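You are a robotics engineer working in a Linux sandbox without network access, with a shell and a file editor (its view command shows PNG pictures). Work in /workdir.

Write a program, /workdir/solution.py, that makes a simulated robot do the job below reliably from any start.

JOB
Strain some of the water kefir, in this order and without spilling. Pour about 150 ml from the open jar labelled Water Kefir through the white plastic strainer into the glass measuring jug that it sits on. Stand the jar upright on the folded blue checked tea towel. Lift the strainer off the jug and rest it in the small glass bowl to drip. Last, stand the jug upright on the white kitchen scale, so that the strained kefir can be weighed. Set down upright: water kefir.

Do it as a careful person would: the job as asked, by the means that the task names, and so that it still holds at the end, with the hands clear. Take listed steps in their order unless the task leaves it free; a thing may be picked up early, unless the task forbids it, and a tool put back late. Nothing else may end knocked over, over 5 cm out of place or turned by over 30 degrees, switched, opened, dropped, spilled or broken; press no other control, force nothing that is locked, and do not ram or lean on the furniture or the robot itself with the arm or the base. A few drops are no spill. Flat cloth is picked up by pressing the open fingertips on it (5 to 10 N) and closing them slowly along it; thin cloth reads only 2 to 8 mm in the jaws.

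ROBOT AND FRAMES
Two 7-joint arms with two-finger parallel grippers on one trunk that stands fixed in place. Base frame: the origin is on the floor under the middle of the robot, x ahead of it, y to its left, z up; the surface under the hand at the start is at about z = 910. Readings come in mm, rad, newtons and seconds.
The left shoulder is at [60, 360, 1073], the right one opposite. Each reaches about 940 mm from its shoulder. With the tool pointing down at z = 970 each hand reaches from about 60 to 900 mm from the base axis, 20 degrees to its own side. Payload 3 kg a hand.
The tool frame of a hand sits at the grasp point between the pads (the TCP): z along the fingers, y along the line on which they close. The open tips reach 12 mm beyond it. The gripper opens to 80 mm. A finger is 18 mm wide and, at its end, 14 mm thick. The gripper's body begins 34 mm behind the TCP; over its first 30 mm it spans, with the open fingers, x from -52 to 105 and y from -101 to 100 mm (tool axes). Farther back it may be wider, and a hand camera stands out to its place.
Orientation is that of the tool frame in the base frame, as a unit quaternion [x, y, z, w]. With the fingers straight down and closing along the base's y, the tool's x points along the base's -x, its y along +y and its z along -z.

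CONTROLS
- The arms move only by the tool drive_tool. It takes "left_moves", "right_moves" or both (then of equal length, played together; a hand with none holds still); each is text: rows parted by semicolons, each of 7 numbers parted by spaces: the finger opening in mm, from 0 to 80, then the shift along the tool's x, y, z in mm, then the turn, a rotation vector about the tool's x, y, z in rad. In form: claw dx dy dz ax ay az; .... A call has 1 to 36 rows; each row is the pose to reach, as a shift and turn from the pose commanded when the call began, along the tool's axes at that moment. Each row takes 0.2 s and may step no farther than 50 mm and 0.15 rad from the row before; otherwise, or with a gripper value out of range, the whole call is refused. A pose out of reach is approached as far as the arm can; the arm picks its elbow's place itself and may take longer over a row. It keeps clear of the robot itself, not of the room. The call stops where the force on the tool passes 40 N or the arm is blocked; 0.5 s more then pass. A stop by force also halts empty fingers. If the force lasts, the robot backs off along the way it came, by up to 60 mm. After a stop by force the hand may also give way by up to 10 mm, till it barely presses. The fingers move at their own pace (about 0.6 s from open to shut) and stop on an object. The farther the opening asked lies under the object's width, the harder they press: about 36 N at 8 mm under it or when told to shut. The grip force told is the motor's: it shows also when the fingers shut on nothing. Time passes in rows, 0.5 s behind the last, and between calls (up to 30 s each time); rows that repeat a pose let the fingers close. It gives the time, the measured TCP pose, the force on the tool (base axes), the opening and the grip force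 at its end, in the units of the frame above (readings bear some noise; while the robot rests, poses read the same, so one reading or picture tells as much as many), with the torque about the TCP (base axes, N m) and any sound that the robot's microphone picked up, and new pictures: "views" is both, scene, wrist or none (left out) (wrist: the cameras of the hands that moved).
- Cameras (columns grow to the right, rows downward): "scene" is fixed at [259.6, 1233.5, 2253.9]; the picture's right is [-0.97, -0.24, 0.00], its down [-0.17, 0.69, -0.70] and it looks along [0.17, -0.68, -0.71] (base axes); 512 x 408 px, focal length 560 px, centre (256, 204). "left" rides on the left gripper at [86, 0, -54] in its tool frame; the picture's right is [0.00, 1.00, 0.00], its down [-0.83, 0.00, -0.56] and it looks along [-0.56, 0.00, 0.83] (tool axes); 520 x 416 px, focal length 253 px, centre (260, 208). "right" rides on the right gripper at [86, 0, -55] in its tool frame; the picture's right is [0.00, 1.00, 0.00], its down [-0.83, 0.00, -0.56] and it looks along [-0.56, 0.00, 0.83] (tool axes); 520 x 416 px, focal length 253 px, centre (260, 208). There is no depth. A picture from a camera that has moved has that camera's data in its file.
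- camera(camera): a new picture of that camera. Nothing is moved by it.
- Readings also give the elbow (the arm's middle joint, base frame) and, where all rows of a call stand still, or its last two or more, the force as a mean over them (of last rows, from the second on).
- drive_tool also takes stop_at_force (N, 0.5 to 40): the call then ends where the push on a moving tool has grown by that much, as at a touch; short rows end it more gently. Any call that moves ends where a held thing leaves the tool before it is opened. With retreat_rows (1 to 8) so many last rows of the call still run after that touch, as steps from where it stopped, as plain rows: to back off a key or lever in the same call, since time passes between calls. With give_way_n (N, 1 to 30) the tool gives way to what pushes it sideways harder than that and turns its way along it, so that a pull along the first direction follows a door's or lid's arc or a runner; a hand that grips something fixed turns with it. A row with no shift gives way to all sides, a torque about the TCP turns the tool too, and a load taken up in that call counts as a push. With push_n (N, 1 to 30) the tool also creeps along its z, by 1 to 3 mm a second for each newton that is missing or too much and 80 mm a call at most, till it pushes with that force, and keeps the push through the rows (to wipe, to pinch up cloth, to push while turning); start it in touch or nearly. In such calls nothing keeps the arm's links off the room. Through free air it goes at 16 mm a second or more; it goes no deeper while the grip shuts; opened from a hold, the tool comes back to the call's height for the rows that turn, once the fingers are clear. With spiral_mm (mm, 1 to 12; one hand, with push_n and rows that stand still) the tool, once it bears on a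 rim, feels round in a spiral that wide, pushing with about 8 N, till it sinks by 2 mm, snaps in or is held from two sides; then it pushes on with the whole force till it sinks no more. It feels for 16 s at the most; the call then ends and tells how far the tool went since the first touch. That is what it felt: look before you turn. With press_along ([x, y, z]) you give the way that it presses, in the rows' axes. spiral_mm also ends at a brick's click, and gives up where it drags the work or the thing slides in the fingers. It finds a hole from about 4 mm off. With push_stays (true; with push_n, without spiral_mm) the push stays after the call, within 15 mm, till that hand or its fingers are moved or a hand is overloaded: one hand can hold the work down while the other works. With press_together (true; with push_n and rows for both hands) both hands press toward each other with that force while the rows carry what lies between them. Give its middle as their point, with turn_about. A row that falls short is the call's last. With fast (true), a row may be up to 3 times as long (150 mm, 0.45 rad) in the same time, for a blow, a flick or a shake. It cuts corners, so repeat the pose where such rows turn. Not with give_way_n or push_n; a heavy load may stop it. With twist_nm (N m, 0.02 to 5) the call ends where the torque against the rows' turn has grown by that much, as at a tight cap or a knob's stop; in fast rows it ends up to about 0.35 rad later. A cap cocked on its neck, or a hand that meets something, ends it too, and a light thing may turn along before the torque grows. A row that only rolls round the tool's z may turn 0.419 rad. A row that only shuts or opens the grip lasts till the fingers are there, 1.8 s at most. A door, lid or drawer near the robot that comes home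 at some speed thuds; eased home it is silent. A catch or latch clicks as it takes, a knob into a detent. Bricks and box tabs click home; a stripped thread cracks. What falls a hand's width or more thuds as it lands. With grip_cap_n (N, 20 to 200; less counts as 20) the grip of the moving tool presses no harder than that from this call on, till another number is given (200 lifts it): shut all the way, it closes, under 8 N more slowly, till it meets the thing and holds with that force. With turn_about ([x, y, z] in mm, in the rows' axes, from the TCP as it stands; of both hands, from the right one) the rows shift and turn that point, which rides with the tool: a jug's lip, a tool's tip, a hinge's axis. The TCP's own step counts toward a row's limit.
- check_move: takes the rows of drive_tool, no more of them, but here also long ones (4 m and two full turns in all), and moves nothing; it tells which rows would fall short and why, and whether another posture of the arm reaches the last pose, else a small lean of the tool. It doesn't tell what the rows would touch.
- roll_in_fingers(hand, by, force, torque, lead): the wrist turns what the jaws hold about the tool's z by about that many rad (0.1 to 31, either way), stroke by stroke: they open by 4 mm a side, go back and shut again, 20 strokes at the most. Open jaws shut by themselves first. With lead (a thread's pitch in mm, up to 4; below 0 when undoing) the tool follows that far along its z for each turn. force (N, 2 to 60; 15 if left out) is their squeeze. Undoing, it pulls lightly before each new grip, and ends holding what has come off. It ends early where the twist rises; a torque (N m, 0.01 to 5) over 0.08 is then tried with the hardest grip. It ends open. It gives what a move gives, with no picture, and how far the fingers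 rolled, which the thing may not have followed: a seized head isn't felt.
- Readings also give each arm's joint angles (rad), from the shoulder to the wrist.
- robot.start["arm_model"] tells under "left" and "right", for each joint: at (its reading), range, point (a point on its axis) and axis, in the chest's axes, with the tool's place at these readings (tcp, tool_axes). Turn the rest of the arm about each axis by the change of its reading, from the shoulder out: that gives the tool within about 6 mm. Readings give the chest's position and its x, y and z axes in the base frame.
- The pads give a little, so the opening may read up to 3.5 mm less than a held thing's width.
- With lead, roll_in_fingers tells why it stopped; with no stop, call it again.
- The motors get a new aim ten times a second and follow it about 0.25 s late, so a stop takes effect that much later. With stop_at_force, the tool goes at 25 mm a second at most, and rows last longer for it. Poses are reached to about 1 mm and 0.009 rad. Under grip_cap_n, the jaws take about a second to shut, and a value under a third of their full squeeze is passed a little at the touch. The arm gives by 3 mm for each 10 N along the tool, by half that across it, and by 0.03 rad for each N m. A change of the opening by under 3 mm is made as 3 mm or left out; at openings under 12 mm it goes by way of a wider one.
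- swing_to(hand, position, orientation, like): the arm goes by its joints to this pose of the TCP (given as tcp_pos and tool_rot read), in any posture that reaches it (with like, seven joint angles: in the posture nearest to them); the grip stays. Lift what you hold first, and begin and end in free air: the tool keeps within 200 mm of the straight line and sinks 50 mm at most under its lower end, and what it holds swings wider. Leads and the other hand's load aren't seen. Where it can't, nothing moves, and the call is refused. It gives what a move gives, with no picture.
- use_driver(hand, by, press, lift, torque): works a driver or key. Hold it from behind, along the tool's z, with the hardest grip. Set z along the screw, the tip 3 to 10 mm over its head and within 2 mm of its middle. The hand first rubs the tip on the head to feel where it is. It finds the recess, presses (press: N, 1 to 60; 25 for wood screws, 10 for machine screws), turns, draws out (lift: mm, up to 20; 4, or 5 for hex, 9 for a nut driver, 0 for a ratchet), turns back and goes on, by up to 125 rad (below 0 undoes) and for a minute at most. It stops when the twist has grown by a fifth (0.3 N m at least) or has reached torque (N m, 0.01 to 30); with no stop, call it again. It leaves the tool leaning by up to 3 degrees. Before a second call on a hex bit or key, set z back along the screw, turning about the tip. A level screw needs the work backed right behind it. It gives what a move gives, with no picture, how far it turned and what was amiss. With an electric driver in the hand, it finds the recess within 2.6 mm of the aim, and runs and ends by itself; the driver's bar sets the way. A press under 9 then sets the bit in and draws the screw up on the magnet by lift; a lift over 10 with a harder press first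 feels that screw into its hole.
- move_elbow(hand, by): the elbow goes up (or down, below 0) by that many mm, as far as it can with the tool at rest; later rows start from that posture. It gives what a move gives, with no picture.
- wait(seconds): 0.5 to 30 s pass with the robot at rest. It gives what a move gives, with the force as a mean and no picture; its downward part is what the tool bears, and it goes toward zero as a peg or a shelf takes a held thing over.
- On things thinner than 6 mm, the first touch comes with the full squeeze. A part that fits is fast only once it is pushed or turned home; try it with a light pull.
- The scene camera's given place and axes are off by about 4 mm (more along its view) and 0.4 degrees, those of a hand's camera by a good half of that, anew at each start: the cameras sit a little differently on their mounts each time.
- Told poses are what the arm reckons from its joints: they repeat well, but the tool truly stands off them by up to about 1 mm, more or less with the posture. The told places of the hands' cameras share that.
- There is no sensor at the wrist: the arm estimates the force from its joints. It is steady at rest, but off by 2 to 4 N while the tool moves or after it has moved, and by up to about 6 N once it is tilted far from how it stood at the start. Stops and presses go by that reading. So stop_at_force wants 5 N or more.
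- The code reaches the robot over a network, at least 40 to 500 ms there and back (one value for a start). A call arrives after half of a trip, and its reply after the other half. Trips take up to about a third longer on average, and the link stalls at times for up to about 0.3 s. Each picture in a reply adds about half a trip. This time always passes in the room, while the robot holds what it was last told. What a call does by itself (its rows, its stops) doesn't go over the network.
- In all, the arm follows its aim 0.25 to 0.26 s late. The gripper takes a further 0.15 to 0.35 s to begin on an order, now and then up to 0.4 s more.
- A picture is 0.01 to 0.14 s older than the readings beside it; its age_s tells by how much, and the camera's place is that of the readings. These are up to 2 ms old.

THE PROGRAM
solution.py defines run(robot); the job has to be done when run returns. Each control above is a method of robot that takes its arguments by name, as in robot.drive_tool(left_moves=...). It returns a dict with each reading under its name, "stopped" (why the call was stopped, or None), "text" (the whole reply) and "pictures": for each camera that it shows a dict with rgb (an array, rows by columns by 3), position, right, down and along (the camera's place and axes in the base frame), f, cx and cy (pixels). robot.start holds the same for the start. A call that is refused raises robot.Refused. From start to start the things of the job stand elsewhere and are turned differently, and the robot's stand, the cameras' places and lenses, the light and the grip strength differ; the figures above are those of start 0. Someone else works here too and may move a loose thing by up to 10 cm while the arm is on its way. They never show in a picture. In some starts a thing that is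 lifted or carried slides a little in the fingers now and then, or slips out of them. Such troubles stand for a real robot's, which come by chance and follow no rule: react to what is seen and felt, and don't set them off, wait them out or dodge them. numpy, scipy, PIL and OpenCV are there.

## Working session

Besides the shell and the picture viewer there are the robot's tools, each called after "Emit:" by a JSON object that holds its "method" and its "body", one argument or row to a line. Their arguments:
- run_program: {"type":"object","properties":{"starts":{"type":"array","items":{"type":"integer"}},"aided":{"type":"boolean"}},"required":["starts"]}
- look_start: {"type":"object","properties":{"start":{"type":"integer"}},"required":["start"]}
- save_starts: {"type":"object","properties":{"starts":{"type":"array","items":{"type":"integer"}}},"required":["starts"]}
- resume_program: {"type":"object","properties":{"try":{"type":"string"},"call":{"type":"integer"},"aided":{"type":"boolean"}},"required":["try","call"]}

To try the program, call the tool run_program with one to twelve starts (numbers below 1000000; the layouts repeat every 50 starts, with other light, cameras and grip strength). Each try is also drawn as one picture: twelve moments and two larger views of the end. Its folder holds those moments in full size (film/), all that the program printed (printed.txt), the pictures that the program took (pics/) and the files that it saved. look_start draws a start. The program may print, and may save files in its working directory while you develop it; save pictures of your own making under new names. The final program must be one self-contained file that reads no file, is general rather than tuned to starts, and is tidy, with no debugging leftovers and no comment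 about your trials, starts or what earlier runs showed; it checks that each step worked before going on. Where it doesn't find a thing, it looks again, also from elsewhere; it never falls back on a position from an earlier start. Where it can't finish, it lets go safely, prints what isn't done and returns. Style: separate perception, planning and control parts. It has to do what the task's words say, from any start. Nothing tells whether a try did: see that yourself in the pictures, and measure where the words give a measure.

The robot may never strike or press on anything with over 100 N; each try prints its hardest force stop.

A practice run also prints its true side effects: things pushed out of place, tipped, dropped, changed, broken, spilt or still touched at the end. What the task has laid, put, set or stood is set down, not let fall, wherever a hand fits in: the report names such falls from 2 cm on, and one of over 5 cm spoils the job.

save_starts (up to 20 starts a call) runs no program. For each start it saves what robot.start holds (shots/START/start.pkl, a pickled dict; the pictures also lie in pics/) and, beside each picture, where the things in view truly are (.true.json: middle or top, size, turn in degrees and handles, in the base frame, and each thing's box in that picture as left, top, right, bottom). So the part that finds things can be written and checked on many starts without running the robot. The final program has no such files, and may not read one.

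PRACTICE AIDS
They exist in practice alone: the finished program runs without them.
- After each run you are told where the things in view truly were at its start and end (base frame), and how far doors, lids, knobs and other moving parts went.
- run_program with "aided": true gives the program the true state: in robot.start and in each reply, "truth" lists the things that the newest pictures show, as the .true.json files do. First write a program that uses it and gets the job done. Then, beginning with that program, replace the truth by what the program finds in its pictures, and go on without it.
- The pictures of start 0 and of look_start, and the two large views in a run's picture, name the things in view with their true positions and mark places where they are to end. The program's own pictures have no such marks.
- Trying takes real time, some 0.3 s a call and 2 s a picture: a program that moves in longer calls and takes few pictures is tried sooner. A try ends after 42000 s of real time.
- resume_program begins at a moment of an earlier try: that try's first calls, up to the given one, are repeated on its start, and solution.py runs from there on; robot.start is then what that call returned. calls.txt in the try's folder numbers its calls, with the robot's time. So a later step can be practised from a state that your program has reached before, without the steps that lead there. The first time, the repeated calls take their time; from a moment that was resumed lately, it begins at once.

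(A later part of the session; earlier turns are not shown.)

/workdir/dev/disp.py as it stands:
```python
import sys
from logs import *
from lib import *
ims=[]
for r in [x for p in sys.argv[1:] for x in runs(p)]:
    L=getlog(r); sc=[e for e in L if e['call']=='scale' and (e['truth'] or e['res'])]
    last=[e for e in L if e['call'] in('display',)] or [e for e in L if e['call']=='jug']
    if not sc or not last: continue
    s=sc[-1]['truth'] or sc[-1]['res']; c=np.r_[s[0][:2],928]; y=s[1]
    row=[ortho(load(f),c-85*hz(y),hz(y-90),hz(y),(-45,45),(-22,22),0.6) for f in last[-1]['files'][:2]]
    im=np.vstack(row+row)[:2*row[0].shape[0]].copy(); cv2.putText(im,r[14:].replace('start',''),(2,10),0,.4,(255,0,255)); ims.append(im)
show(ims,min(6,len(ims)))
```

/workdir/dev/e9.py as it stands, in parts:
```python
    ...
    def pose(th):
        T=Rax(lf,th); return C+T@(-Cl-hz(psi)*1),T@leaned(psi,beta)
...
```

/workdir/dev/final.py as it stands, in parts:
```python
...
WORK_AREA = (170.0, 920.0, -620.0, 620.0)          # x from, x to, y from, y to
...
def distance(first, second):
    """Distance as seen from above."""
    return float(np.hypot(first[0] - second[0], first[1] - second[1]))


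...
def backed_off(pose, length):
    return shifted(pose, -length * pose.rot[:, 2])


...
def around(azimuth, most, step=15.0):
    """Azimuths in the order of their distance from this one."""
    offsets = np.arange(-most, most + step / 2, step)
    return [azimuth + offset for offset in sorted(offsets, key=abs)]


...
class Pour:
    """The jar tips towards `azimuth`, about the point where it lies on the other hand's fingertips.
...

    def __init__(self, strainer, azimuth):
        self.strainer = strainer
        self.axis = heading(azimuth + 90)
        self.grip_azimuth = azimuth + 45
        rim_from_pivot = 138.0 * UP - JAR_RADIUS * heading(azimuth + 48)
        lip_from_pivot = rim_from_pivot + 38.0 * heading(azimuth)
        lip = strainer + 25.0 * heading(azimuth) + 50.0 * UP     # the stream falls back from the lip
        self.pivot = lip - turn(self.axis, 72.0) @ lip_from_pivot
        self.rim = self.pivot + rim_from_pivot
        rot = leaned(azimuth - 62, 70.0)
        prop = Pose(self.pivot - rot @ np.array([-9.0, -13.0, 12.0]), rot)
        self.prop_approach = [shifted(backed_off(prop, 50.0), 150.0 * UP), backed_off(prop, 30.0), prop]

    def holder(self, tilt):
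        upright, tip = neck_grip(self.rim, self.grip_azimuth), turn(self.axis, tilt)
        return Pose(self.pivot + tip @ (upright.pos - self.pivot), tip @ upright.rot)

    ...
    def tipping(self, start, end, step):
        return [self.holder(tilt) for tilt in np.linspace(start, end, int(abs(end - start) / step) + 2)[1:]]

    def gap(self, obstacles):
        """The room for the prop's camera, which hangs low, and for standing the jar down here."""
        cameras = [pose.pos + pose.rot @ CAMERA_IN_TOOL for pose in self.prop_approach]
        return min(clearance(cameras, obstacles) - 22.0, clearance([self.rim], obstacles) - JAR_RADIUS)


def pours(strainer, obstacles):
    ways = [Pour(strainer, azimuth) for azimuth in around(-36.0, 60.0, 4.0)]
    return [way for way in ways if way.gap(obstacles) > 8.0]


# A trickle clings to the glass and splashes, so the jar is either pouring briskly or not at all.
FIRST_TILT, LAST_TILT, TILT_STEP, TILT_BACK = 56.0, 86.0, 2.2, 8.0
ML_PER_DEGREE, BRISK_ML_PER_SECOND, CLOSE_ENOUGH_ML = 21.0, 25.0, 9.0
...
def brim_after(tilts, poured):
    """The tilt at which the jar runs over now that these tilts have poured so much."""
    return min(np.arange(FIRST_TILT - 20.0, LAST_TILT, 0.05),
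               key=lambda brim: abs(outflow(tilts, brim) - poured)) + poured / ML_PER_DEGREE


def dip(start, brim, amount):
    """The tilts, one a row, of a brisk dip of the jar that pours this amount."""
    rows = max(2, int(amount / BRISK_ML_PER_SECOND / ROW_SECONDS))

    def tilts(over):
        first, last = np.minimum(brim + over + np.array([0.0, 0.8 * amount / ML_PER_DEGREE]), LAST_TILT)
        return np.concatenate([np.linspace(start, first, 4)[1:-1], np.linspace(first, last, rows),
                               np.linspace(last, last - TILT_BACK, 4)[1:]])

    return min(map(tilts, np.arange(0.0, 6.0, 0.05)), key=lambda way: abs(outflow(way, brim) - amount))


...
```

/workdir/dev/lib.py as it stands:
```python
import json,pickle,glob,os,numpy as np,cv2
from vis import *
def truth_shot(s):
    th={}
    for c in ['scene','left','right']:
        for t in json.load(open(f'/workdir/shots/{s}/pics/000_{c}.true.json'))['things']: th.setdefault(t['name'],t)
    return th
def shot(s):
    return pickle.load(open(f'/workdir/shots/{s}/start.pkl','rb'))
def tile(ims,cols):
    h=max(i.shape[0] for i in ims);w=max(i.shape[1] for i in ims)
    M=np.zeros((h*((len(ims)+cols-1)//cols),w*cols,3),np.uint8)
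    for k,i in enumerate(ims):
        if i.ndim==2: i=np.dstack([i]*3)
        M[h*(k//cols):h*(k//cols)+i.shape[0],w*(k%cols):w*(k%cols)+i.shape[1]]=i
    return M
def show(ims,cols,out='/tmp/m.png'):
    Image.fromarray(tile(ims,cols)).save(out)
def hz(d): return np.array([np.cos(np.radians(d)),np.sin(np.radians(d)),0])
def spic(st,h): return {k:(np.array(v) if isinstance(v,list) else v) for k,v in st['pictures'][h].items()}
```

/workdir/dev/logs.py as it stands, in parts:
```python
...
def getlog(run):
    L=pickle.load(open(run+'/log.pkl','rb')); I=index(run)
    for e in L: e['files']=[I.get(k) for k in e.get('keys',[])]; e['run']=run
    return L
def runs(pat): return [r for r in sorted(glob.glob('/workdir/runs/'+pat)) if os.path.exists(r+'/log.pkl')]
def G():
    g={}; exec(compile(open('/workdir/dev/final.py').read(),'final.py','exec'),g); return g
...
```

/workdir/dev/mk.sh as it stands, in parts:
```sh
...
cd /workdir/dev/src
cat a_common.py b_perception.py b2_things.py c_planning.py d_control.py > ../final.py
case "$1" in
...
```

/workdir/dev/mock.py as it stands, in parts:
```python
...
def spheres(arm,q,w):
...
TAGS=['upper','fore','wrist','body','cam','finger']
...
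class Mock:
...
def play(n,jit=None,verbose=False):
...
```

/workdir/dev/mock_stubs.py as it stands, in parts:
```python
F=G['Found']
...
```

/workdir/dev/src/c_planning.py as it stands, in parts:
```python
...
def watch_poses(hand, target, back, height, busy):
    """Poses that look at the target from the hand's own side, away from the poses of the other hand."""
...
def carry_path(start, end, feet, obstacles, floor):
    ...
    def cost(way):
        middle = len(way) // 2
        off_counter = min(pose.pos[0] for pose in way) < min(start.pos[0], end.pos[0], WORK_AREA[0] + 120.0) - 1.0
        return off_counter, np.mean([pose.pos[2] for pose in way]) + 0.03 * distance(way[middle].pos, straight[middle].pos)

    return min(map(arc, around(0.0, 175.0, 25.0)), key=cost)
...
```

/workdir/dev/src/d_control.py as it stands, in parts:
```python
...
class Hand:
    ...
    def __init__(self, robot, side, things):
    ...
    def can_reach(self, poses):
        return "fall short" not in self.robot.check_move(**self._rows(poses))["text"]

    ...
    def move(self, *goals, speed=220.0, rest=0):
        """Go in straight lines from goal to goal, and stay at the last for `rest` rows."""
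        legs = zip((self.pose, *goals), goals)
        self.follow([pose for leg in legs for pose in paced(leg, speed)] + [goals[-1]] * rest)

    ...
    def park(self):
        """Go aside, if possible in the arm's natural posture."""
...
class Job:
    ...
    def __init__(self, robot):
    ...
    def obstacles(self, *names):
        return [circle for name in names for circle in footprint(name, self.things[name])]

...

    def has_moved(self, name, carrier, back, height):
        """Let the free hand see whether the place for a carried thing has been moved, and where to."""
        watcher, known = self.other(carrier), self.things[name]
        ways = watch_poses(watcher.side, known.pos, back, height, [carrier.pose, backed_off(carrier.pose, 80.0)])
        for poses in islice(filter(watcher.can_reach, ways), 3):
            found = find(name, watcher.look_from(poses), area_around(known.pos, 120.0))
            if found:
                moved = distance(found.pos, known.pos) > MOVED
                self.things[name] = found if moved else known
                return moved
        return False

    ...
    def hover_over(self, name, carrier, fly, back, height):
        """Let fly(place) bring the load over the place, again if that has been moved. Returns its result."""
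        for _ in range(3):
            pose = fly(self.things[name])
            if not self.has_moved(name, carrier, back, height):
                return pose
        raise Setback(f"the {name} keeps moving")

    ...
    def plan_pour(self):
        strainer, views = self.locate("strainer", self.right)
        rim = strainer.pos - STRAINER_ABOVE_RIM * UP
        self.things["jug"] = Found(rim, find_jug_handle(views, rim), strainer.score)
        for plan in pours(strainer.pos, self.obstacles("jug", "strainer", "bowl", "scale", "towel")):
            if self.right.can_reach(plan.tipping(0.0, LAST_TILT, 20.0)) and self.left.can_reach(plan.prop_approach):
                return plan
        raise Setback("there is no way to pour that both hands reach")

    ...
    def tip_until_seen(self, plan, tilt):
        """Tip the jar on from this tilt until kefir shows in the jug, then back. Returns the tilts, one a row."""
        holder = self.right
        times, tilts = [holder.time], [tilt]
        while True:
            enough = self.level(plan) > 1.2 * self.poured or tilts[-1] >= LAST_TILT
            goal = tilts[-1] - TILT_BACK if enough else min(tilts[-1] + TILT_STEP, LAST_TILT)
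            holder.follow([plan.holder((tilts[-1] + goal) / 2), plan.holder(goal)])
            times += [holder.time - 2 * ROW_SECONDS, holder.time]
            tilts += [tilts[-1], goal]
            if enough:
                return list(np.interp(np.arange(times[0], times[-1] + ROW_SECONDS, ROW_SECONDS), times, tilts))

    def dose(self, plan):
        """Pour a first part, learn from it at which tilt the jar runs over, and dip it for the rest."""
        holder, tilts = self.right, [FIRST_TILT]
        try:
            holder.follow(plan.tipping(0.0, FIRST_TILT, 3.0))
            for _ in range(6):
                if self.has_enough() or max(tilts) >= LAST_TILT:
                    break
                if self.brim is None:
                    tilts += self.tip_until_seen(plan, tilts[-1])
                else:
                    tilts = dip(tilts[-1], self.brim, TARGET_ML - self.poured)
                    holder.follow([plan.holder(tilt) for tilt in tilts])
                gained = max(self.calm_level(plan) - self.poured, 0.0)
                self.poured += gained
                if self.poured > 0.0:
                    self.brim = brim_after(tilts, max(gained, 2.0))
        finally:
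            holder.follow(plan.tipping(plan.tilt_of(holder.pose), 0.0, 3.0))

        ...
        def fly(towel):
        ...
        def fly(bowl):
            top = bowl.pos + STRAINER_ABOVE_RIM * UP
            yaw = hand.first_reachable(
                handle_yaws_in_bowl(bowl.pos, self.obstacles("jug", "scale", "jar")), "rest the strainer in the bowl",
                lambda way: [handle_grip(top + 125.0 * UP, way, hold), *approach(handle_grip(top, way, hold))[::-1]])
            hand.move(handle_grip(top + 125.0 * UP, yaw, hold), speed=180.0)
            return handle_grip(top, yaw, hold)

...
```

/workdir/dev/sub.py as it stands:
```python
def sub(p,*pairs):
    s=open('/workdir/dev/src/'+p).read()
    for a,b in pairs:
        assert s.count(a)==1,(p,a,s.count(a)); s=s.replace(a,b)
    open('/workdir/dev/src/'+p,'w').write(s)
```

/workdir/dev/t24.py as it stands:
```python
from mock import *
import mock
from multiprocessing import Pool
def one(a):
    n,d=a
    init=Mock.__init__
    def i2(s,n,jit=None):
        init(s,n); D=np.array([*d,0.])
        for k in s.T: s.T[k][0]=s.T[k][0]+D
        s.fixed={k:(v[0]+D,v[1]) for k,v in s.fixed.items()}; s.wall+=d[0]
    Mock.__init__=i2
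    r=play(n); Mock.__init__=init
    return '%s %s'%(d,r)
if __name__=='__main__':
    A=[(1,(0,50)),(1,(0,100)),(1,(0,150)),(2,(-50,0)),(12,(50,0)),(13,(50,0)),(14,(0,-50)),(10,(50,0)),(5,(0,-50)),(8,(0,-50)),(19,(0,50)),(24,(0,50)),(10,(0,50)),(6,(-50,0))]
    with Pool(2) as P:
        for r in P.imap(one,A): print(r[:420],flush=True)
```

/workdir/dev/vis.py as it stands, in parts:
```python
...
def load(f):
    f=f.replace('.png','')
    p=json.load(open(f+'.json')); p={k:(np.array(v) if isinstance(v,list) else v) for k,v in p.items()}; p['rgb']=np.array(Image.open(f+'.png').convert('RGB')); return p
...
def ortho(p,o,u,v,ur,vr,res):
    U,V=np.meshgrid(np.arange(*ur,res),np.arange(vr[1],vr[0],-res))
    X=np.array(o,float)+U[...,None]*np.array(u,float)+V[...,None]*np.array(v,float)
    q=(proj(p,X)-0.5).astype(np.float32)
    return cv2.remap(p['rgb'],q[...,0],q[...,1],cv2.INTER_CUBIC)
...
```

Emit:
{"method": "run_program", "body": {
  "starts": [16,1,28,14,8],
  "aided": true
}}

```text
start 16: the program ran to its end; ended at 278 s after 223 calls; force stops 0; side effects: none; picture: runs/020_start16/film.png
truly, at the start (base frame, mm): water kefir jar middle [450.0, -109.0, 994.0], turned 86.0 degrees; glass measuring jug middle [658.0, 14.0, 958.0], turned 60.0 degrees; folded tea towel middle [287.0, -298.0, 918.0], turned 114.0 degrees; white plastic strainer middle [691.0, -35.0, 996.0], turned -40.0 degrees; small glass bowl middle [521.0, 338.0, 939.0], turned -36.0 degrees; kitchen scale pan top [320.0, 278.0, 928.0], turned 0.0 degrees; cotton string middle [642.0, -174.0, 911.0]; white jar lid middle [840.0, 360.0, 1073.0], turned -82.0 degrees; muslin jar cover middle [580.0, -340.0, 910.0], its own corners [[485.0, -278.0,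 910.0], [518.0, -435.0, 910.0], [675.0, -402.0, 910.0], [642.0, -245.0, 910.0]], 100% lying open; kettle lid middle [721.0, 705.0, 1125.0], turned to -0.0 degrees (shut 0.0, open 82.0); dial middle [510.0, 640.0, 958.0], turned to 0.0 degrees (shut 0.0, open 355.0); kitchen scale middle [320.0, 260.0, 919.0], turned 0.0 degrees; kitchen scale tare button middle [375.0, 174.0, 929.0], slid to -0.0 (shut 0.0, open 2.0)
truly, at the end (base frame, mm): water kefir jar middle [286.0, -297.0, 1011.0], turned 26.0 degrees; glass measuring jug middle [331.0, 291.0, 976.0], turned 29.0 degrees; folded tea towel middle [287.0, -298.0, 918.0], turned 114.0 degrees; white plastic strainer middle [540.0, 290.0, 958.0], turned -70.0 degrees; small glass bowl middle [521.0, 338.0, 939.0], turned -36.0 degrees; kitchen scale pan top [320.0, 278.0, 928.0], turned 0.0 degrees; wooden spoon middle [270.0, -700.0, 918.0], turned -90.0 degrees
truly, parts that move: kettle lid turns from 0 (shut) to 82 (open) degrees: -0 at the start, -0 to -0 on the way, -0 at the end; dial turns from 0 (shut) to 355 (open) degrees: 0 at the start, 0 to 0 on the way, 0 at the end; kitchen scale tare button slides from 0 (shut) to 2 (open) mm: -0 at the start, -0 to -0 on the way, -0 at the end; kettle switch turns from 0 (shut) to 14 (open) degrees: 0 at the start, 0 to 0 on the way, 0 at the end
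The jug holds about 143 ml. Done.

start 1: the program ran to its end; ended at 400 s after 507 calls; force stops 0; side effects: none; picture: runs/020_start1/film.png
truly, at the start (base frame, mm): water kefir jar middle [523.0, -176.0, 994.0], turned -126.0 degrees; glass measuring jug middle [808.0, -86.0, 958.0], turned 60.0 degrees; folded tea towel middle [444.0, -416.0, 918.0], turned -49.0 degrees; white plastic strainer middle [841.0, -135.0, 996.0], turned -40.0 degrees; small glass bowl middle [778.0, 347.0, 939.0], turned 93.0 degrees; kitchen scale pan top [470.0, 178.0, 928.0], turned 0.0 degrees; kitchen scale middle [470.0, 160.0, 919.0], turned 0.0 degrees; dial middle [660.0, 540.0, 958.0], turned to 0.0 degrees (shut 0.0, open 355.0); kitchen scale tare button middle [525.0, 74.0, 929.0], slid to -0.0 (shut 0.0, open 2.0); cotton string middle [792.0, -275.0, 911.0]; kitchen timer middle [660.0, 540.0, 927.0], turned -80.0 degrees; muslin jar cover middle [730.0, -440.0, 910.0], its own corners [[635.0, -379.0, 910.0], [668.0, -535.0, 910.0], [825.0, -502.0, 910.0], [792.0, -345.0, 910.0]], 100% lying open; kettle switch middle [774.0, 552.0, 948.0], turned to 0.0 degrees (shut 0.0, open 14.0); kettle lid middle [871.0, 604.0, 1125.0], turned to -0.0 degrees (shut 0.0, open 82.0); white jar lid middle [990.0, 260.0, 1073.0], turned -82.0 degrees
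truly, at the end (base frame, mm): water kefir jar middle [453.0, -409.0, 1011.0], turned -134.0 degrees; glass measuring jug middle [472.0, 192.0, 976.0], turned 61.0 degrees; folded tea towel middle [444.0, -416.0, 918.0], turned -49.0 degrees; white plastic strainer middle [749.0, 305.0, 958.0], turned -127.0 degrees; small glass bowl middle [778.0, 347.0, 939.0], turned 93.0 degrees; kitchen scale pan top [470.0, 178.0, 928.0], turned 0.0 degrees
truly, parts that move: dial turns from 0 (shut) to 355 (open) degrees: 0 at the start, 0 to 0 on the way, 0 at the end; kitchen scale tare button slides from 0 (shut) to 2 (open) mm: -0 at the start, -0 to -0 on the way, -0 at the end; kettle switch turns from 0 (shut) to 14 (open) degrees: 0 at the start, 0 to 0 on the way, 0 at the end; kettle lid turns from 0 (shut) to 82 (open) degrees: -0 at the start, -0 to -0 on the way, -0 at the end
The jug holds about 148 ml. Done.

start 28: the program ran to its end; ended at 282 s after 217 calls; force stops 0; side effects: none; picture: runs/020_start28/film.png
truly, at the start (base frame, mm): water kefir jar middle [379.0, 111.0, 994.0], turned -138.0 degrees; glass measuring jug middle [658.0, 64.0, 958.0], turned 60.0 degrees; folded tea towel middle [352.0, -113.0, 918.0], turned 121.0 degrees; white plastic strainer middle [691.0, 15.0, 996.0], turned -40.0 degrees; small glass bowl middle [510.0, 336.0, 939.0], turned -75.0 degrees; kitchen scale pan top [320.0, 328.0, 928.0], turned 0.0 degrees; white jar lid middle [840.0, 410.0, 1073.0], turned -82.0 degrees; kitchen scale middle [320.0, 310.0, 919.0], turned 0.0 degrees; sugar water jar middle [840.0, 410.0, 994.0], turned -82.0 degrees
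truly, at the end (base frame, mm): water kefir jar middle [351.0, -116.0, 1011.0], turned -137.0 degrees; glass measuring jug middle [329.0, 342.0, 976.0], turned 32.0 degrees; folded tea towel middle [352.0, -113.0, 918.0], turned 121.0 degrees; white plastic strainer middle [528.0, 286.0, 964.0], turned -70.0 degrees; small glass bowl middle [510.0, 336.0, 939.0], turned -75.0 degrees; kitchen scale pan top [320.0, 328.0, 928.0], turned 0.0 degrees; dial middle [510.0, 690.0, 958.0], turned to 0.0 degrees (shut 0.0, open 355.0); wooden spoon middle [270.0, -650.0, 918.0], turned -90.0 degrees; kitchen scale middle [320.0, 310.0, 919.0], turned 0.0 degrees; spoon middle [530.0, -650.0, 919.0], turned 82.0 degrees; kitchen timer middle [510.0, 690.0, 927.0], turned -80.0 degrees
truly, parts that move: kitchen scale tare button slides from 0 (shut) to 2 (open) mm: -0 at the start, -0 to -0 on the way, -0 at the end; dial turns from 0 (shut) to 355 (open) degrees: 0 at the start, 0 to 0 on the way, 0 at the end; kettle switch turns from 0 (shut) to 14 (open) degrees: 0 at the start, 0 to 0 on the way, 0 at the end; kettle lid turns from 0 (shut) to 82 (open) degrees: -0 at the start, -0 to -0 on the way, -0 at the end
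The jug holds about 146 ml. Done.

start 14: the program ran to its end; ended at 285 s after 234 calls; force stops 0; side effects: none; picture: runs/020_start14/film.png
truly, at the start (base frame, mm): water kefir jar middle [345.0, -16.0, 994.0], turned 66.0 degrees; glass measuring jug middle [758.0, -36.0, 958.0], turned 60.0 degrees; folded tea towel middle [441.0, -293.0, 918.0], turned -174.0 degrees; white plastic strainer middle [791.0, -85.0, 996.0], turned -40.0 degrees; small glass bowl middle [682.0, 427.0, 939.0], turned 100.0 degrees; kitchen scale pan top [420.0, 228.0, 928.0], turned 0.0 degrees; kitchen scale middle [420.0, 210.0, 919.0], turned 0.0 degrees; kitchen scale tare button middle [475.0, 124.0, 929.0], slid to -0.0 (shut 0.0, open 2.0)
truly, at the end (base frame, mm): water kefir jar middle [442.0, -294.0, 1011.0], turned 65.0 degrees; glass measuring jug middle [424.0, 246.0, 976.0], turned 62.0 degrees; folded tea towel middle [440.0, -293.0, 918.0], turned -174.0 degrees; white plastic strainer middle [656.0, 383.0, 958.0], turned -119.0 degrees; small glass bowl middle [682.0, 427.0, 939.0], turned 100.0 degrees; kitchen scale pan top [420.0, 228.0, 928.0], turned 0.0 degrees; dial middle [610.0, 590.0, 958.0], turned to 0.0 degrees (shut 0.0, open 355.0)
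truly, parts that move: kitchen scale tare button slides from 0 (shut) to 2 (open) mm: -0 at the start, -0 to -0 on the way, -0 at the end; dial turns from 0 (shut) to 355 (open) degrees: 0 at the start, 0 to 0 on the way, 0 at the end; kettle lid turns from 0 (shut) to 82 (open) degrees: -0 at the start, -0 to -0 on the way, -0 at the end; top left unit drawer slides from 0 (shut) to 475 (open) mm: 0 at the start, 0 to 0 on the way, 0 at the end; kettle switch turns from 0 (shut) to 14 (open) degrees: 0 at the start, 0 to 0 on the way, 0 at the end
The jug holds about 158 ml. Done.

start 8: the program ran to its end; ended at 282 s after 220 calls; force stops 0; side effects: none; picture: runs/020_start8/film.png
truly, at the start (base frame, mm): water kefir jar middle [360.0, -33.0, 994.0], turned -162.0 degrees; glass measuring jug middle [658.0, -36.0, 958.0], turned 60.0 degrees; folded tea towel middle [268.0, -223.0, 918.0], turned -98.0 degrees; white plastic strainer middle [691.0, -85.0, 996.0], turned -40.0 degrees; small glass bowl middle [542.0, 363.0, 939.0], turned -83.0 degrees; kitchen scale pan top [320.0, 228.0, 928.0], turned 0.0 degrees; cotton string middle [642.0, -224.0, 911.0]; kitchen scale middle [320.0, 210.0, 919.0], turned 0.0 degrees; kitchen scale tare button middle [375.0, 124.0, 929.0], slid to -0.0 (shut 0.0, open 2.0); dial middle [510.0, 590.0, 958.0], turned to 0.0 degrees (shut 0.0, open 355.0); muslin jar cover middle [580.0, -390.0, 910.0], its own corners [[485.0, -328.0, 910.0], [518.0, -485.0, 910.0], [675.0, -452.0, 910.0], [642.0, -295.0, 910.0]], 100% lying open
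truly, at the end (base frame, mm): water kefir jar middle [270.0, -226.0, 1011.0], turned 168.0 degrees; glass measuring jug middle [327.0, 246.0, 976.0], turned 63.0 degrees; folded tea towel middle [268.0, -223.0, 918.0], turned -98.0 degrees; white plastic strainer middle [560.0, 314.0, 958.0], turned -69.0 degrees; small glass bowl middle [542.0, 363.0, 939.0], turned -83.0 degrees; kitchen scale pan top [320.0, 228.0, 928.0], turned 0.0 degrees
truly, parts that move: kitchen scale tare button slides from 0 (shut) to 2 (open) mm: -0 at the start, -0 to -0 on the way, -0 at the end; dial turns from 0 (shut) to 355 (open) degrees: 0 at the start, 0 to 0 on the way, 0 at the end; kettle lid turns from 0 (shut) to 82 (open) degrees: -0 at the start, -0 to -0 on the way, -0 at the end; kettle switch turns from 0 (shut) to 14 (open) degrees: 0 at the start, 0 to 0 on the way, 0 at the end
The jug holds about 150 ml. Done.
```

```bash
cd /workdir/dev; export OMP_NUM_THREADS=1; python3 logs.py '020_*' | grep -E "start|note|L[0-9]|stop" | cut -c1-260; python3 ev.py all '020_*'; python3 disp.py '020_*'
```

```text
020_start1
 note 55 closed jar [54.6  0.1 59.7] 78.9 0 067_right
 note 72 propped jar [54.2 -0.2 59.7] 78.9 0 079_right
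 L0/54 L0/56 L0/58 L0/60 L0/63 L0/65 L0/67 L0/70 L0/72 L74/74 L74/66 L77/66 L70/66 L148/70 L150/70 L148/70 note 107 back jar [53.5 -1.5 60.5] 78.9 1 120_right
 note 124 over jar [54.6 -0.3 60.4] 78.9 1 133_right
 stop 129 stopped in row 19 (right hand): the force on the tool changed by as much as was 
 note 191 closed strainer [31.8 -4.6  6.9] 20.1 0 273_right
 note 196 over strainer [31.7 -3.5  7.2] 20.1 0 277_right
 note 240 closed strainer [-20.3   0.4  24.3] 19.2 0 348_right
 note 244 over strainer [-21.3  -0.5  24.9] 19.2 0 351_right
 note 280 closed strainer [-23.8  -2.2  20.1] 20.2 0 398_left
 note 301 over strainer [-23.1  -2.4  20.3] 20.2 0 425_left
 note 359 closed jug [-14.3 -48.8  25.9] 6.8 0 518_right
 note 375 over jug [-15.9 -47.5  28.1] 6.0 3 529_right
 stop 379 stopped in row 17 (right hand): the force on the tool changed by as much as was 
020_start14
 note 59 closed jar [53.3  0.7 59. ] 77.5 0 064_right
 note 76 propped jar [53.5 -0.5 59.1] 77.5 0 076_right
 L0/55 L0/57 L0/59 L0/62 L0/64 L0/66 L0/68 L0/70 L0/72 L86/74 L77/67 L75/67 L87/67 L158/71 L158/71 L158/71 note 114 back jar [53.4  1.1 59. ] 77.5 0 118_right
 note 130 over jar [53.7  0.4 60. ] 77.5 0 131_right
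 stop 134 stopped in row 18 (right hand): the force on the tool changed by as much as was 
 note 176 closed strainer [31.8 -1.2 -4. ] 19.2 1 181_left
 note 194 over strainer [31.7 -1.1 -3.6] 19.5 1 193_left
 note 244 closed jug [15.9 48.9 25.1] 6.0 1 239_left
 note 259 over jug [15.9 48.  27. ] 5.7 3 250_left
 stop 264 stopped in row 18 (left hand): the force on the tool changed by as much as was a
020_start16
 note 59 closed jar [54.5  0.1 58.3] 78.3 0 061_right
 note 75 propped jar [55.2 -0.3 57.8] 78.0 0 073_right
 L0/55 L0/58 L0/60 L0/62 L0/65 L0/67 L0/69 L0/71 L79/74 L57/65 L74/65 L65/65 L150/70 L143/70 L143/70 note 112 back jar [55.6  0.4 58.2] 78.0 1 113_right
 note 130 over jar [55.  -0.4 58.2] 78.0 0 133_right
 stop 136 stopped in row 20 (right hand): the force on the tool changed by as much as was 
 note 174 closed strainer [30.9 -0.8  1. ] 19.5 0 176_left
 note 190 over strainer [30.6 -0.5  1.1] 19.5 0 186_left
 note 234 closed jug [15.5 49.2 23.8] 6.2 0 224_left
 note 250 over jug [16.  48.4 30.4] 5.7 4 238_left
 stop 255 stopped in row 16 (left hand): the force on the tool changed by as much as was a
020_start28
 note 62 closed jar [55.9 -0.7 58. ] 77.7 0 062_right
 note 78 propped jar [55.9 -0.5 58.2] 77.7 0 074_right
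 L0/53 L0/55 L0/58 L0/60 L0/62 L0/64 L0/66 L0/69 L0/71 L0/73 L77/75 L92/67 L101/67 L101/67 L146/70 L146/70 L146/70 note 117 back jar [54.8 -1.  59.4] 77.7 1 118_right
 note 133 over jar [54.4 -0.3 60. ] 77.7 1 131_right
 stop 138 stopped in row 20 (right hand): the force on the tool changed by as much as was 
 note 177 closed strainer [30.7  0.4  3.1] 19.2 0 170_left
 note 193 over strainer [30.8  0.6  3.1] 19.2 0 181_left
 stop 198 stopped in row 17 (left hand): the force on the tool changed by as much as was a
 note 239 closed jug [-16.8 -48.5  26. ] 6.3 0 219_left
 note 258 over jug [-15.8 -47.1  27.9] 5.9 3 233_left
 stop 262 stopped in row 18 (left hand): the force on the tool changed by as much as was a
020_start8
 note 59 closed jar [56.2  0.2 57.2] 78.1 0 058_right
 note 75 propped jar [56.  -0.1 57.3] 78.1 0 070_right
 L0/54 L0/56 L0/58 L0/60 L0/63 L0/65 L0/67 L0/69 L0/71 L0/74 L82/76 L111/68 L113/68 L118/68 L155/70 L150/70 L150/70 note 113 back jar [55.   0.2 58.5] 77.9 1 114_right
 note 131 over jar [55.5 -0.7 58.6] 77.9 1 130_right
 stop 136 stopped in row 20 (right hand): the force on the tool changed by as much as was 
 note 177 closed strainer [30.7 -0.6  2.9] 19.1 0 173_left
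 note 194 over strainer [31.7  0.1  3.2] 19.1 0 184_left
 note 240 closed jug [15.6 49.4 25.9] 6.1 0 225_left
 note 256 over jug [16.9 47.8 27.2] 5.9 2 236_left
 stop 261 stopped in row 19 (left hand): the force on the tool changed by as much as was a
bowl locate 5 bias [-0.2  0.4] err 2.2/7.3 yaw 0..0 score 0.32/0.75 badz 0 []
bowl survey 5 bias [-0.3  1.6] err 2.0/3.6 yaw 0..0 score 0.35/0.42 badz 0 []
bowl watch 7 bias [1.7 1.3] err 6.8/10.3 yaw 0..0 score 0.10/0.38 badz 0 [('020_1', 294, 10), ('020_1', 296, 9), ('020_1', 298, 9)]
jar confirm 5 bias [ 0.7 -0.8] err 2.0/8.2 yaw -0..0 score 0.32/0.38 badz 0 []
jar locate 10 bias [-0.5 -0.6] err 2.4/3.7 yaw -0..0 score 0.53/0.80 badz 0 []
jar survey 5 bias [-0.2 -0.5] err 1.3/8.0 yaw -0..0 score 0.43/0.64 badz 0 []
jug confirm 5 bias [-0.1  0.5] err 3.6/4.1 yaw -1..2 score 0.76/0.79 badz 0 []
jug locate 11 bias [0.2 1.1] err 2.8/7.2 yaw 0..157 score 0.64/0.84 badz 0 []
scale locate 5 bias [-0.4  0.7] err 1.6/3.4 yaw -0..0 score 0.88/0.89 badz 0 []
scale survey 5 bias [-1.   0.9] err 2.4/3.1 yaw -0..0 score 0.85/0.88 badz 0 []
scale watch 5 bias [-2.6 -1.5] err 3.5/5.0 yaw -180..180 score 0.54/0.58 badz 0 []
strainer confirm 12 bias [ 0.5 -0.1] err 2.4/6.1 yaw -1..0 score 0.42/0.62 badz 0 []
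strainer locate 19 bias [-0.3  1.4] err 2.1/4.8 yaw -1..1 score 0.73/0.81 badz 0 []
strainer survey 5 bias [-1.7  0. ] err 1.9/2.9 yaw -1..-0 score 0.57/0.71 badz 0 []
towel survey 5 bias [-1.1 -0.7] err 3.6/7.3 yaw -1..0 score 0.81/0.84 badz 0 []
towel watch 5 bias [-2.   5.3] err 5.8/7.7 yaw -1..-0 score 0.46/0.54 badz 0 []
```

View /tmp/m.png

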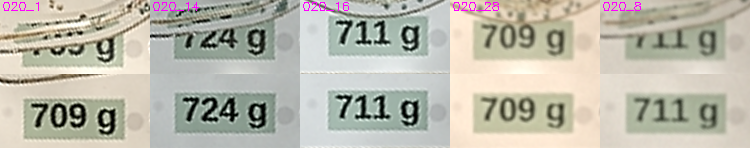

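```bash
cd /workdir/dev; export OMP_NUM_THREADS=1; python3 - <<'E'
from logs import *
from lib import *
ims=[]
for r in ('020_start28','020_start8'):
    L=getlog('/workdir/runs/'+r)
    s=[e for e in L if e['call']=='strainer'][-1]; print(s['raw'],s['res'])
    b=[e for e in L if e['call']=='bowl']; print([(e['by'],e['res'] and np.round(e['res'][0]-e['truth'][0],1)) for e in b])
    n=[e for e in L if e['call']=='note' and e['name']=='strainer'][-1]; print(n['truth'],n['hand'][0])
    for e in L:
        if e['call']=='read' and n['t']-4<e['t']<n['t']+13: print('  %.1f'%e['t'],'/'.join(e['by'][-4:-1]),e['left_tcp_pos'],e['left_force'],e['left_width'],(e['stopped'] or '')[:30])
    j=[e for e in L if e['call'] in('scale','jug') and e['t']>s['t']]
    c=np.r_[b[0]['truth'][0][:2],970]
    for f in s['files']+[j[0]['files'][0],j[1]['files'][0]]:
        ims.append(ortho(load(f),c,hz(-90),hz(0),(-90,190),(-110,130),0.75))
show(ims,4)
E
cat > t25.py <<'E'
from mock import *
from logs import G
g=G()
for J in ((800,-100),(800,0),(800,50),(800,100),(850,-50),(850,0),(750,150)):
    m=Mock(1); S=np.array([*J,1013.]); F=g['Found']; job=g['Job'](m)
    job.things.update(jug=F(S-[0,0,7],60,1),strainer=F(S,-40,1))
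    ob=job.obstacles('jug','strainer')
    job.right.move(g['view_pose'](S,25,110,260)); job.left.park()
    out=[]
    for az in range(-100,41,8):
        p=g['Pour'](S,az); 
        top=max([t for t in (0,60,72,78,82,86) if job.right.can_reach(p.tipping(0,t,20))],default=-1)
        out.append('%d:%s%d%s'%(az,'' if p.gap(ob)>8 else 'x',top,'L' if job.left.can_reach(p.prop_approach) else '-'))
    print(J,' '.join(out))
E
python3 t25.py
```

```text
{'name': 'white plastic strainer', 'centre': [528.0, 286.0, 964.0], 'size': [229.0, 100.0, 36.0], 'yaw': -70.0, 'tilt': 3, 'foot_top_z': [939.0, 988.0], 'handles': [[549.0, 229.0, 982.0]]} (array([508.98542961, 336.18071335, 976.        ]), 290.11572288254024, np.float64(0.7310706973075867))
[('survey', array([-0.7,  1.6, 30. ])), ('locate', array([-0.9, -0.3, 30. ])), ('watch', array([-0.4, -1.3, 30. ]))]
{'name': 'white plastic strainer', 'centre': [528.0, 284.0, 984.0], 'size': [229.0, 100.0, 36.0], 'yaw': -70.0, 'tilt': 0, 'foot_top_z': [965.0, 1002.0], 'handles': [[549.0, 226.0, 998.0]]} [537.1 257.2 996.5]
  190.2 has_moved/look_from/move [537.1, 257.1, 1096.3] [-0.5, 0.4, 0.1] 19.2 
  193.1 bring/carry_strainer/move [537.1, 257.2, 996.5] [-1.6, -1.4, 0.9] 19.2 
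  197.8 g/set_down/feel_towards [537.7, 256.5, 974.8] [-0.8, 0.1, 1.6] 19.2 stopped in row 17 (left hand):
  199.8 carry_strainer/g/set_down [537.4, 257.5, 974.8] [-0.2, -0.2, 1.5] 48.5 
  202.7 bring/locate/close_look [537.4, 257.1, 974.8] [-1.6, -0.4, -0.3] 48.5 
  204.1 locate/close_look/withdraw [537.4, 257.1, 974.8] [-1.6, -0.4, -0.2] 48.5 
{'name': 'white plastic strainer', 'centre': [560.0, 314.0, 958.0], 'size': [229.0, 100.0, 36.0], 'yaw': -69.0, 'tilt': 0, 'foot_top_z': [940.0, 976.0], 'handles': [[581.0, 257.0, 972.0]]} (array([540.10219714, 365.39844937, 976.        ]), 290.0393816650021, np.float64(0.7779097557067871))
[('survey', array([-0.4,  1.9, 30. ])), ('locate', array([-1.7,  1.4, 30. ])), ('watch', array([ 2.4, -6.4, 30. ]))]
{'name': 'white plastic strainer', 'centre': [560.0, 314.0, 984.0], 'size': [229.0, 100.0, 36.0], 'yaw': -69.0, 'tilt': 0, 'foot_top_z': [966.0, 1002.0], 'handles': [[582.0, 256.0, 998.0]]} [569.9 286.5 996.8]
  191.2 has_moved/look_from/move [569.4, 286.2, 1096.6] [1.7, 0.2, -1.3] 19.1 
  194.2 bring/carry_strainer/move [569.9, 286.5, 996.8] [2.7, 0.3, 0.5] 19.1 
  198.5 g/set_down/feel_towards [569.9, 286.6, 971.9] [1.4, 1.3, 0.6] 19.1 
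  200.6 carry_strainer/g/set_down [569.9, 286.6, 971.9] [1.6, 0.9, 0.8] 48.1 
  203.6 bring/locate/close_look [569.8, 286.1, 971.7] [0.8, 1.3, 0.9] 48.1 
  205.0 locate/close_look/withdraw [569.8, 286.1, 971.7] [0.8, 1.2, 0.9] 48.1 Traceback (most recent call last):
  File "/workdir/dev/t25.py", line 8, in <module>
    job.right.move(g['view_pose'](S,25,110,260)); job.left.park()
    ~~~~~~~~~~~~~~^^^^^^^^^^^^^^^^^^^^^^^^^^^^^^
  File "final.py", line 841, in move
    self.follow([pose for leg in legs for pose in paced(leg, speed)] + [goals[-1]] * rest)
    ~~~~~~~~~~~^^^^^^^^^^^^^^^^^^^^^^^^^^^^^^^^^^^^^^^^^^^^^^^^^^^^^^^^^^^^^^^^^^^^^^^^^^^
  File "final.py", line 835, in follow
    raise Setback(f"the {self.side} hand was held up: {stopped or 'out of reach'}")
Setback: the right hand was held up: out of reach
```

View /tmp/m.png

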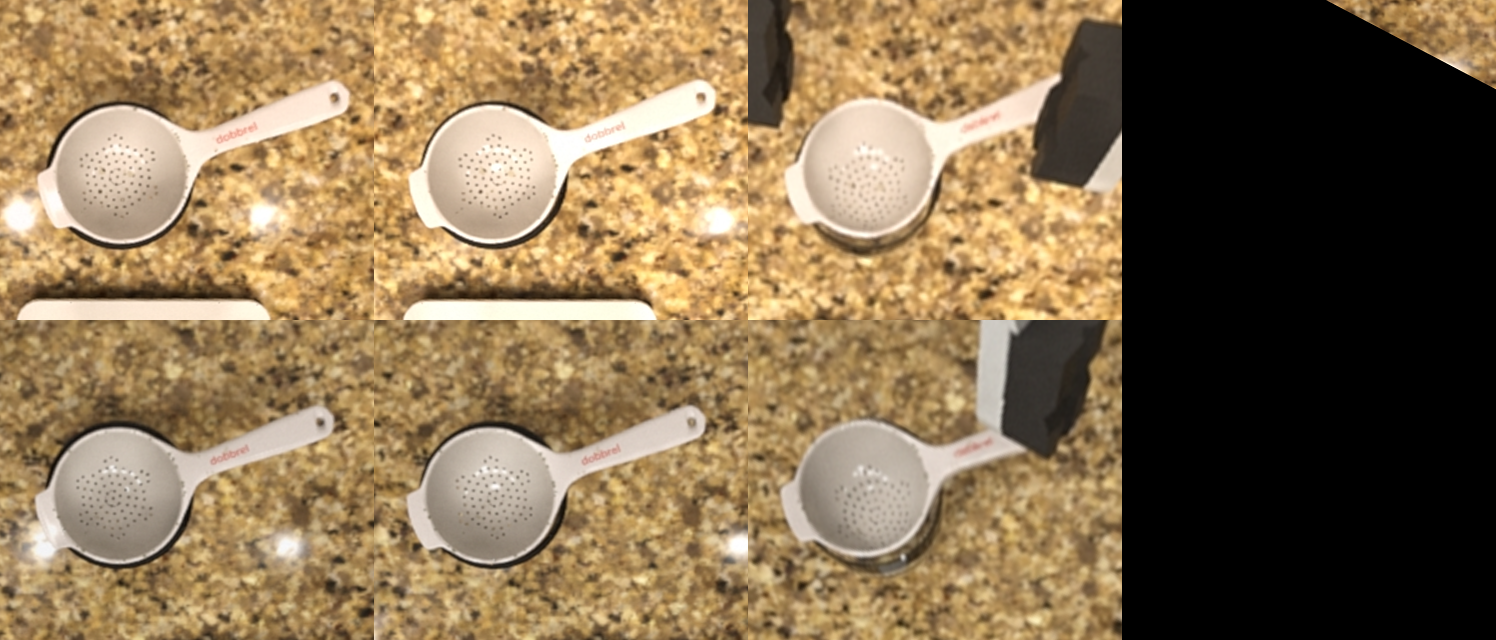

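```bash
cd /workdir/dev; export OMP_NUM_THREADS=1; sed -i "s/job.right.move(g\['view_pose'\](S,25,110,260)); job.left.park()/job.right.move(job.right.any_reachable(g['close_views']('right',S,260),list)[1]); job.left.park()/" t25.py; python3 t25.py; python3 - <<'E'
from lib import *
import collections
c=collections.Counter()
for s in sorted(int(x) for x in os.listdir('/workdir/shots')):
    t=truth_shot(s).get('glass measuring jug')
    if t: c[tuple(t['centre'][:2])]+=1
print(sorted(c.items()))
E
```

```text
(800, -100) -100:x-1- -92:x78- -84:86- -76:86- -68:86- -60:86- -52:86- -44:86L -36:72L -28:60L -20:0L -12:0L -4:0L 4:0L 12:0L 20:0L 28:0- 36:0L
(800, 0) -100:x-1- -92:x-1- -84:-1- -76:-1- -68:86- -60:86- -52:86- -44:82L -36:60L -28:0L -20:0L -12:0L -4:0L 4:0L 12:0L 20:0L 28:0- 36:0-
[((658.0, -36.0), 2), ((658.0, 14.0), 4), ((658.0, 64.0), 2), ((708.0, -86.0), 2), ((708.0, -36.0), 3), ((708.0, 14.0), 7), ((708.0, 64.0), 1), ((758.0, -36.0), 4), ((758.0, 14.0), 2), ((758.0, 64.0), 1), ((808.0, -86.0), 2)]Traceback (most recent call last):
  File "/workdir/dev/t25.py", line 8, in <module>
    job.right.move(job.right.any_reachable(g['close_views']('right',S,260),list)[1]); job.left.park()
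                   ~~~~~~~~~~~~~~~~~~~~~~~~~~~~~~~~~~~~~~~~~~~~~~~~~~~~~~~~~~~~~^^^
TypeError: 'NoneType' object is not subscriptable
```

```bash
cd /workdir/dev; export OMP_NUM_THREADS=1; python3 - <<'E'
from sub import sub
sub('c_planning.py',
('''    def __init__(self, strainer, azimuth):
        self.strainer = strainer
''','''    def __init__(self, strainer, azimuth, steepest):
        self.strainer, self.steepest = strainer, steepest
'''),
('''    def gap(self, obstacles):''','''    def whole_sweep(self):
        return self.tipping(0.0, self.steepest, 20.0)

    def gap(self, obstacles):'''),
('''    ways = [Pour(strainer, azimuth) for azimuth in around(-36.0, 60.0, 4.0)]
''','''    ways = [Pour(strainer, azimuth, steepest) for steepest in (86.0, 80.0) for azimuth in around(-36.0, 60.0, 4.0)]
'''),
("FIRST_TILT, LAST_TILT, TILT_STEP, TILT_BACK = 56.0, 86.0, 2.2, 8.0","FIRST_TILT, TILT_STEP, TILT_BACK = 56.0, 2.2, 8.0"),
("np.arange(FIRST_TILT - 20.0, LAST_TILT, 0.05)","np.arange(FIRST_TILT - 20.0, max(tilts), 0.05)"),
("def dip(start, brim, amount):","def dip(start, brim, amount, steepest):"),
("ML_PER_DEGREE]), LAST_TILT)","ML_PER_DEGREE]), steepest)"))
sub('d_control.py',
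("self.right.can_reach(plan.tipping(0.0, LAST_TILT, 20.0))","self.right.can_reach(plan.whole_sweep())"),
("or tilts[-1] >= LAST_TILT","or tilts[-1] >= plan.steepest"),
("TILT_STEP, LAST_TILT)","TILT_STEP, plan.steepest)"),
("or max(tilts) >= LAST_TILT","or max(tilts) >= plan.steepest"),
("TARGET_ML - self.poured)","TARGET_ML - self.poured, plan.steepest)"),
("plan.tipping(0.0, LAST_TILT, 20.0))\n        holder.glide","plan.whole_sweep())\n        holder.glide"))
E
./mk.sh final; grep -n LAST_TILT final.py; python3 t24.py | cut -c1-260; python3 mock.py | awk '{print $5}' | sort | uniq -c; awk 'length>120{print FILENAME": "FNR": "length}' final.py; python3 -m pyflakes final.py 2>&1 | head; python3 - <<'E'
from logs import *
g=G()
for r in runs('019*')+runs('020*'):
    L=[e for e in getlog(r) if e['call']=='read' and 'dose' in e['by']]
    from scipy.spatial.transform import Rotation as R
    R0=R.from_quat(L[-1]['right_tool_rot']); print(r[14:],round(max(np.degrees((R.from_quat(e['right_tool_rot'])*R0.inv()).magnitude()) for e in L),1),end='; ')
E
```

```text
(0, 50) 1 401s 219c ml143 YYY ['pick right (0, 18, 15) -40', 'pick right (0, 5, 15) -82', 'pick right (180, 20, 0) -114', 'pick left (180, 20, 0) 151', 'JUG l 150 -1 [799 -50]'] {}
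(0, 100) 1 392s 217c ml143 YYY ['pick right (0, 18, 15) -40', 'pick right (0, 5, 15) -82', 'pick right (180, 20, 0) -113', 'pick left (180, 20, 0) 154', 'JUG l 150 -1 [799   0]'] {}
(0, 150) 1 91s 49c ml0 NNN ['Setback: there is no way to pour that both hands reach', 'Setback: there is no way to pour that both hands reach', 'Setback: there is no way to pour that both hands reach', 'Setback: there is no way to pour that both hands reach', 
(-50, 0) 2 349s 195c ml143 YYY ['pick right (0, 5, 15) -40', 'pick right (180, 20, 0) -127', 'pick left (180, 20, 0) 146', 'JUG l 150 1 [ 749 -100]'] {'arm-arm': (-47, 'try_to>bring>carry_strainer>set_down')}
(50, 0) 12 405s 219c ml143 YYY ['pick right (0, 18, 15) -40', 'pick right (0, 5, 15) -82', 'pick right (180, 20, 0) -114', 'pick left (180, 20, 0) 151', 'JUG l 150 -1 [799 -50]'] {'arm-arm': (-19, 'try_to>bring>carry_strainer>set_down>feel_towards')}
(50, 0) 13 398s 217c ml143 YYY ['pick right (0, 18, 15) -40', 'pick right (0, 5, 15) -82', 'pick right (180, 20, 0) -113', 'pick left (180, 20, 0) 154', 'JUG l 150 -1 [799   0]'] {'arm-arm': (-41, 'try_to>bring>carry_strainer>set_down>feel_towards')}
(0, -50) 14 350s 195c ml143 YYY ['pick right (0, 5, 15) -40', 'pick right (180, 20, 0) -127', 'pick left (180, 20, 0) 146', 'JUG l 150 1 [ 749 -100]'] {}
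(50, 0) 10 91s 49c ml0 NNN ['Setback: there is no way to pour that both hands reach', 'Setback: there is no way to pour that both hands reach', 'Setback: there is no way to pour that both hands reach', 'Setback: there is no way to pour that both hands reach', 
(0, -50) 5 264s 151c ml143 YYY ['JUG l 150 1 [ 649 -100]'] {}
(0, -50) 8 260s 151c ml143 YYY ['JUG l 150 1 [ 649 -100]'] {}
(0, 50) 19 268s 151c ml143 YYY ['JUG l 150 -1 [699  99]'] {}
(0, 50) 24 264s 151c ml143 YYY ['JUG l 150 -1 [649  99]'] {}
(0, 50) 10 274s 153c ml143 YYY ['JUG l 150 -1 [749  99]'] {}
(-50, 0) 6 263s 151c ml143 YYY ['JUG l 150 1 [599   0]'] {}
     30 YYY
final.py: 603: 123
python3.13: No module named pyflakes
019_start13 72.9; 019_start16 75.5; 019_start23 73.0; 019_start27 72.5; 019_start4 74.9; 019_start6 74.7; 020_start1 75.4; 020_start14 74.6; 020_start16 73.4; 020_start28 77.2; 020_start8 77.1; 
```

```bash
cd /workdir/dev; export OMP_NUM_THREADS=1; python3 - <<'E'
from sub import sub
sub('d_control.py',
('''    def has_moved(self, name, carrier, back, height):''','''    def has_moved(self, name, carrier, goal, back, height):'''),
('''        ways = watch_poses(watcher.side, known.pos, back, height, [carrier.pose, backed_off(carrier.pose, 80.0)])
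''','''        busy = [backed_off(pose, length) for pose in (carrier.pose, goal) for length in (0.0, 80.0)]
        ways = watch_poses(watcher.side, known.pos, back, height, busy)
'''),
('''            pose = fly(self.things[name])
            if not self.has_moved(name, carrier, back, height):
                return pose
''','''            goal = fly(self.things[name])
            if not self.has_moved(name, carrier, goal, back, height):
                return goal
'''))
sub('c_planning.py',
('''        middle = len(way) // 2
        off_counter = min(pose.pos[0] for pose in way) < min(start.pos[0], end.pos[0], WORK_AREA[0] + 120.0) - 1.0
        return off_counter, np.mean([pose.pos[2] for pose in way]) + 0.03 * distance(way[middle].pos, straight[middle].pos)
''','''        near_edge = min(pose.pos[0] for pose in way) < min(start.pos[0], end.pos[0], WORK_AREA[0] + 120.0) - 1.0
        detour = max(distance(pose.pos, direct.pos) for pose, direct in zip(way, straight))
        return near_edge, np.mean([pose.pos[2] for pose in way]) + 0.03 * detour
'''))
E
./mk.sh final
cat > t26.py <<'E'
from mock import *
import mock
def col(s,h,old=Mock.collide):
    A=spheres(s.arm[h],s.q[h],s.w[h]); o='left' if h=='right' else 'right'; B=spheres(s.arm[o],s.q[o],s.w[o])
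    D=np.linalg.norm(A[:,None,:3]-B[None,:,:3],axis=2)-A[:,None,3]-B[None,:,3]
    i,j=np.unravel_index(D.argmin(),D.shape)
    if D.min()<5: print(round(s.t),h,TAGS[int(A[i,4])],TAGS[int(B[j,4])],int(D.min()),A[i,:3].round(),B[j,:3].round(),s.cmd['left'][0].round(),s.cmd['right'][0].round())
    old(s,h)
Mock.collide=col
print(play(2))
E
python3 t26.py | tail -8; python3 t24.py | grep arm-arm | cut -c1-30,150-300
```

```text
278 left fore finger -14 [ 536.  159. 1204.] [ 521.  125. 1246.] [738. 202. 978.] [ 541.  101. 1249.]
278 left fore finger -13 [ 536.  158. 1201.] [ 521.  125. 1246.] [738. 202. 975.] [ 541.  101. 1249.]
279 left fore finger -11 [ 535.  156. 1197.] [ 521.  125. 1246.] [738. 202. 972.] [ 541.  101. 1249.]
279 left fore finger -11 [ 535.  155. 1197.] [ 521.  125. 1246.] [738. 202. 972.] [ 541.  101. 1249.]
280 left fore finger -11 [ 535.  154. 1196.] [ 521.  125. 1246.] [738. 202. 972.] [ 541.  101. 1249.]
280 left fore finger -11 [ 535.  152. 1195.] [ 521.  125. 1246.] [738. 202. 972.] [ 541.  101. 1249.]
281 right finger fore -11 [ 521.  125. 1246.] [ 535.  152. 1195.] [738. 202. 972.] [ 541.  101. 1249.]
2 373s 203c ml143 YYY ['pick right (0, 5, 15) -40', 'pick right (180, 20, 0) -126', 'pick left (180, 20, 0) 148', 'JUG r 150 -1 [ 799 -100]'] {'arm-arm': (-49, 'try_to>bring>carry_strainer')}
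(-50, 0) 2 349s 195c ml143 YYY {'arm-arm': (-47, 'try_to>bring>carry_strainer>set_down')}
(50, 0) 12 405s 219c ml143 YYY1', 'JUG l 150 -1 [799 -50]'] {'arm-arm': (-19, 'try_to>bring>carry_strainer>set_down>feel_towards')}
(50, 0) 13 398s 217c ml143 YYY4', 'JUG l 150 -1 [799   0]'] {'arm-arm': (-41, 'try_to>bring>carry_strainer>set_down>feel_towards')}
```

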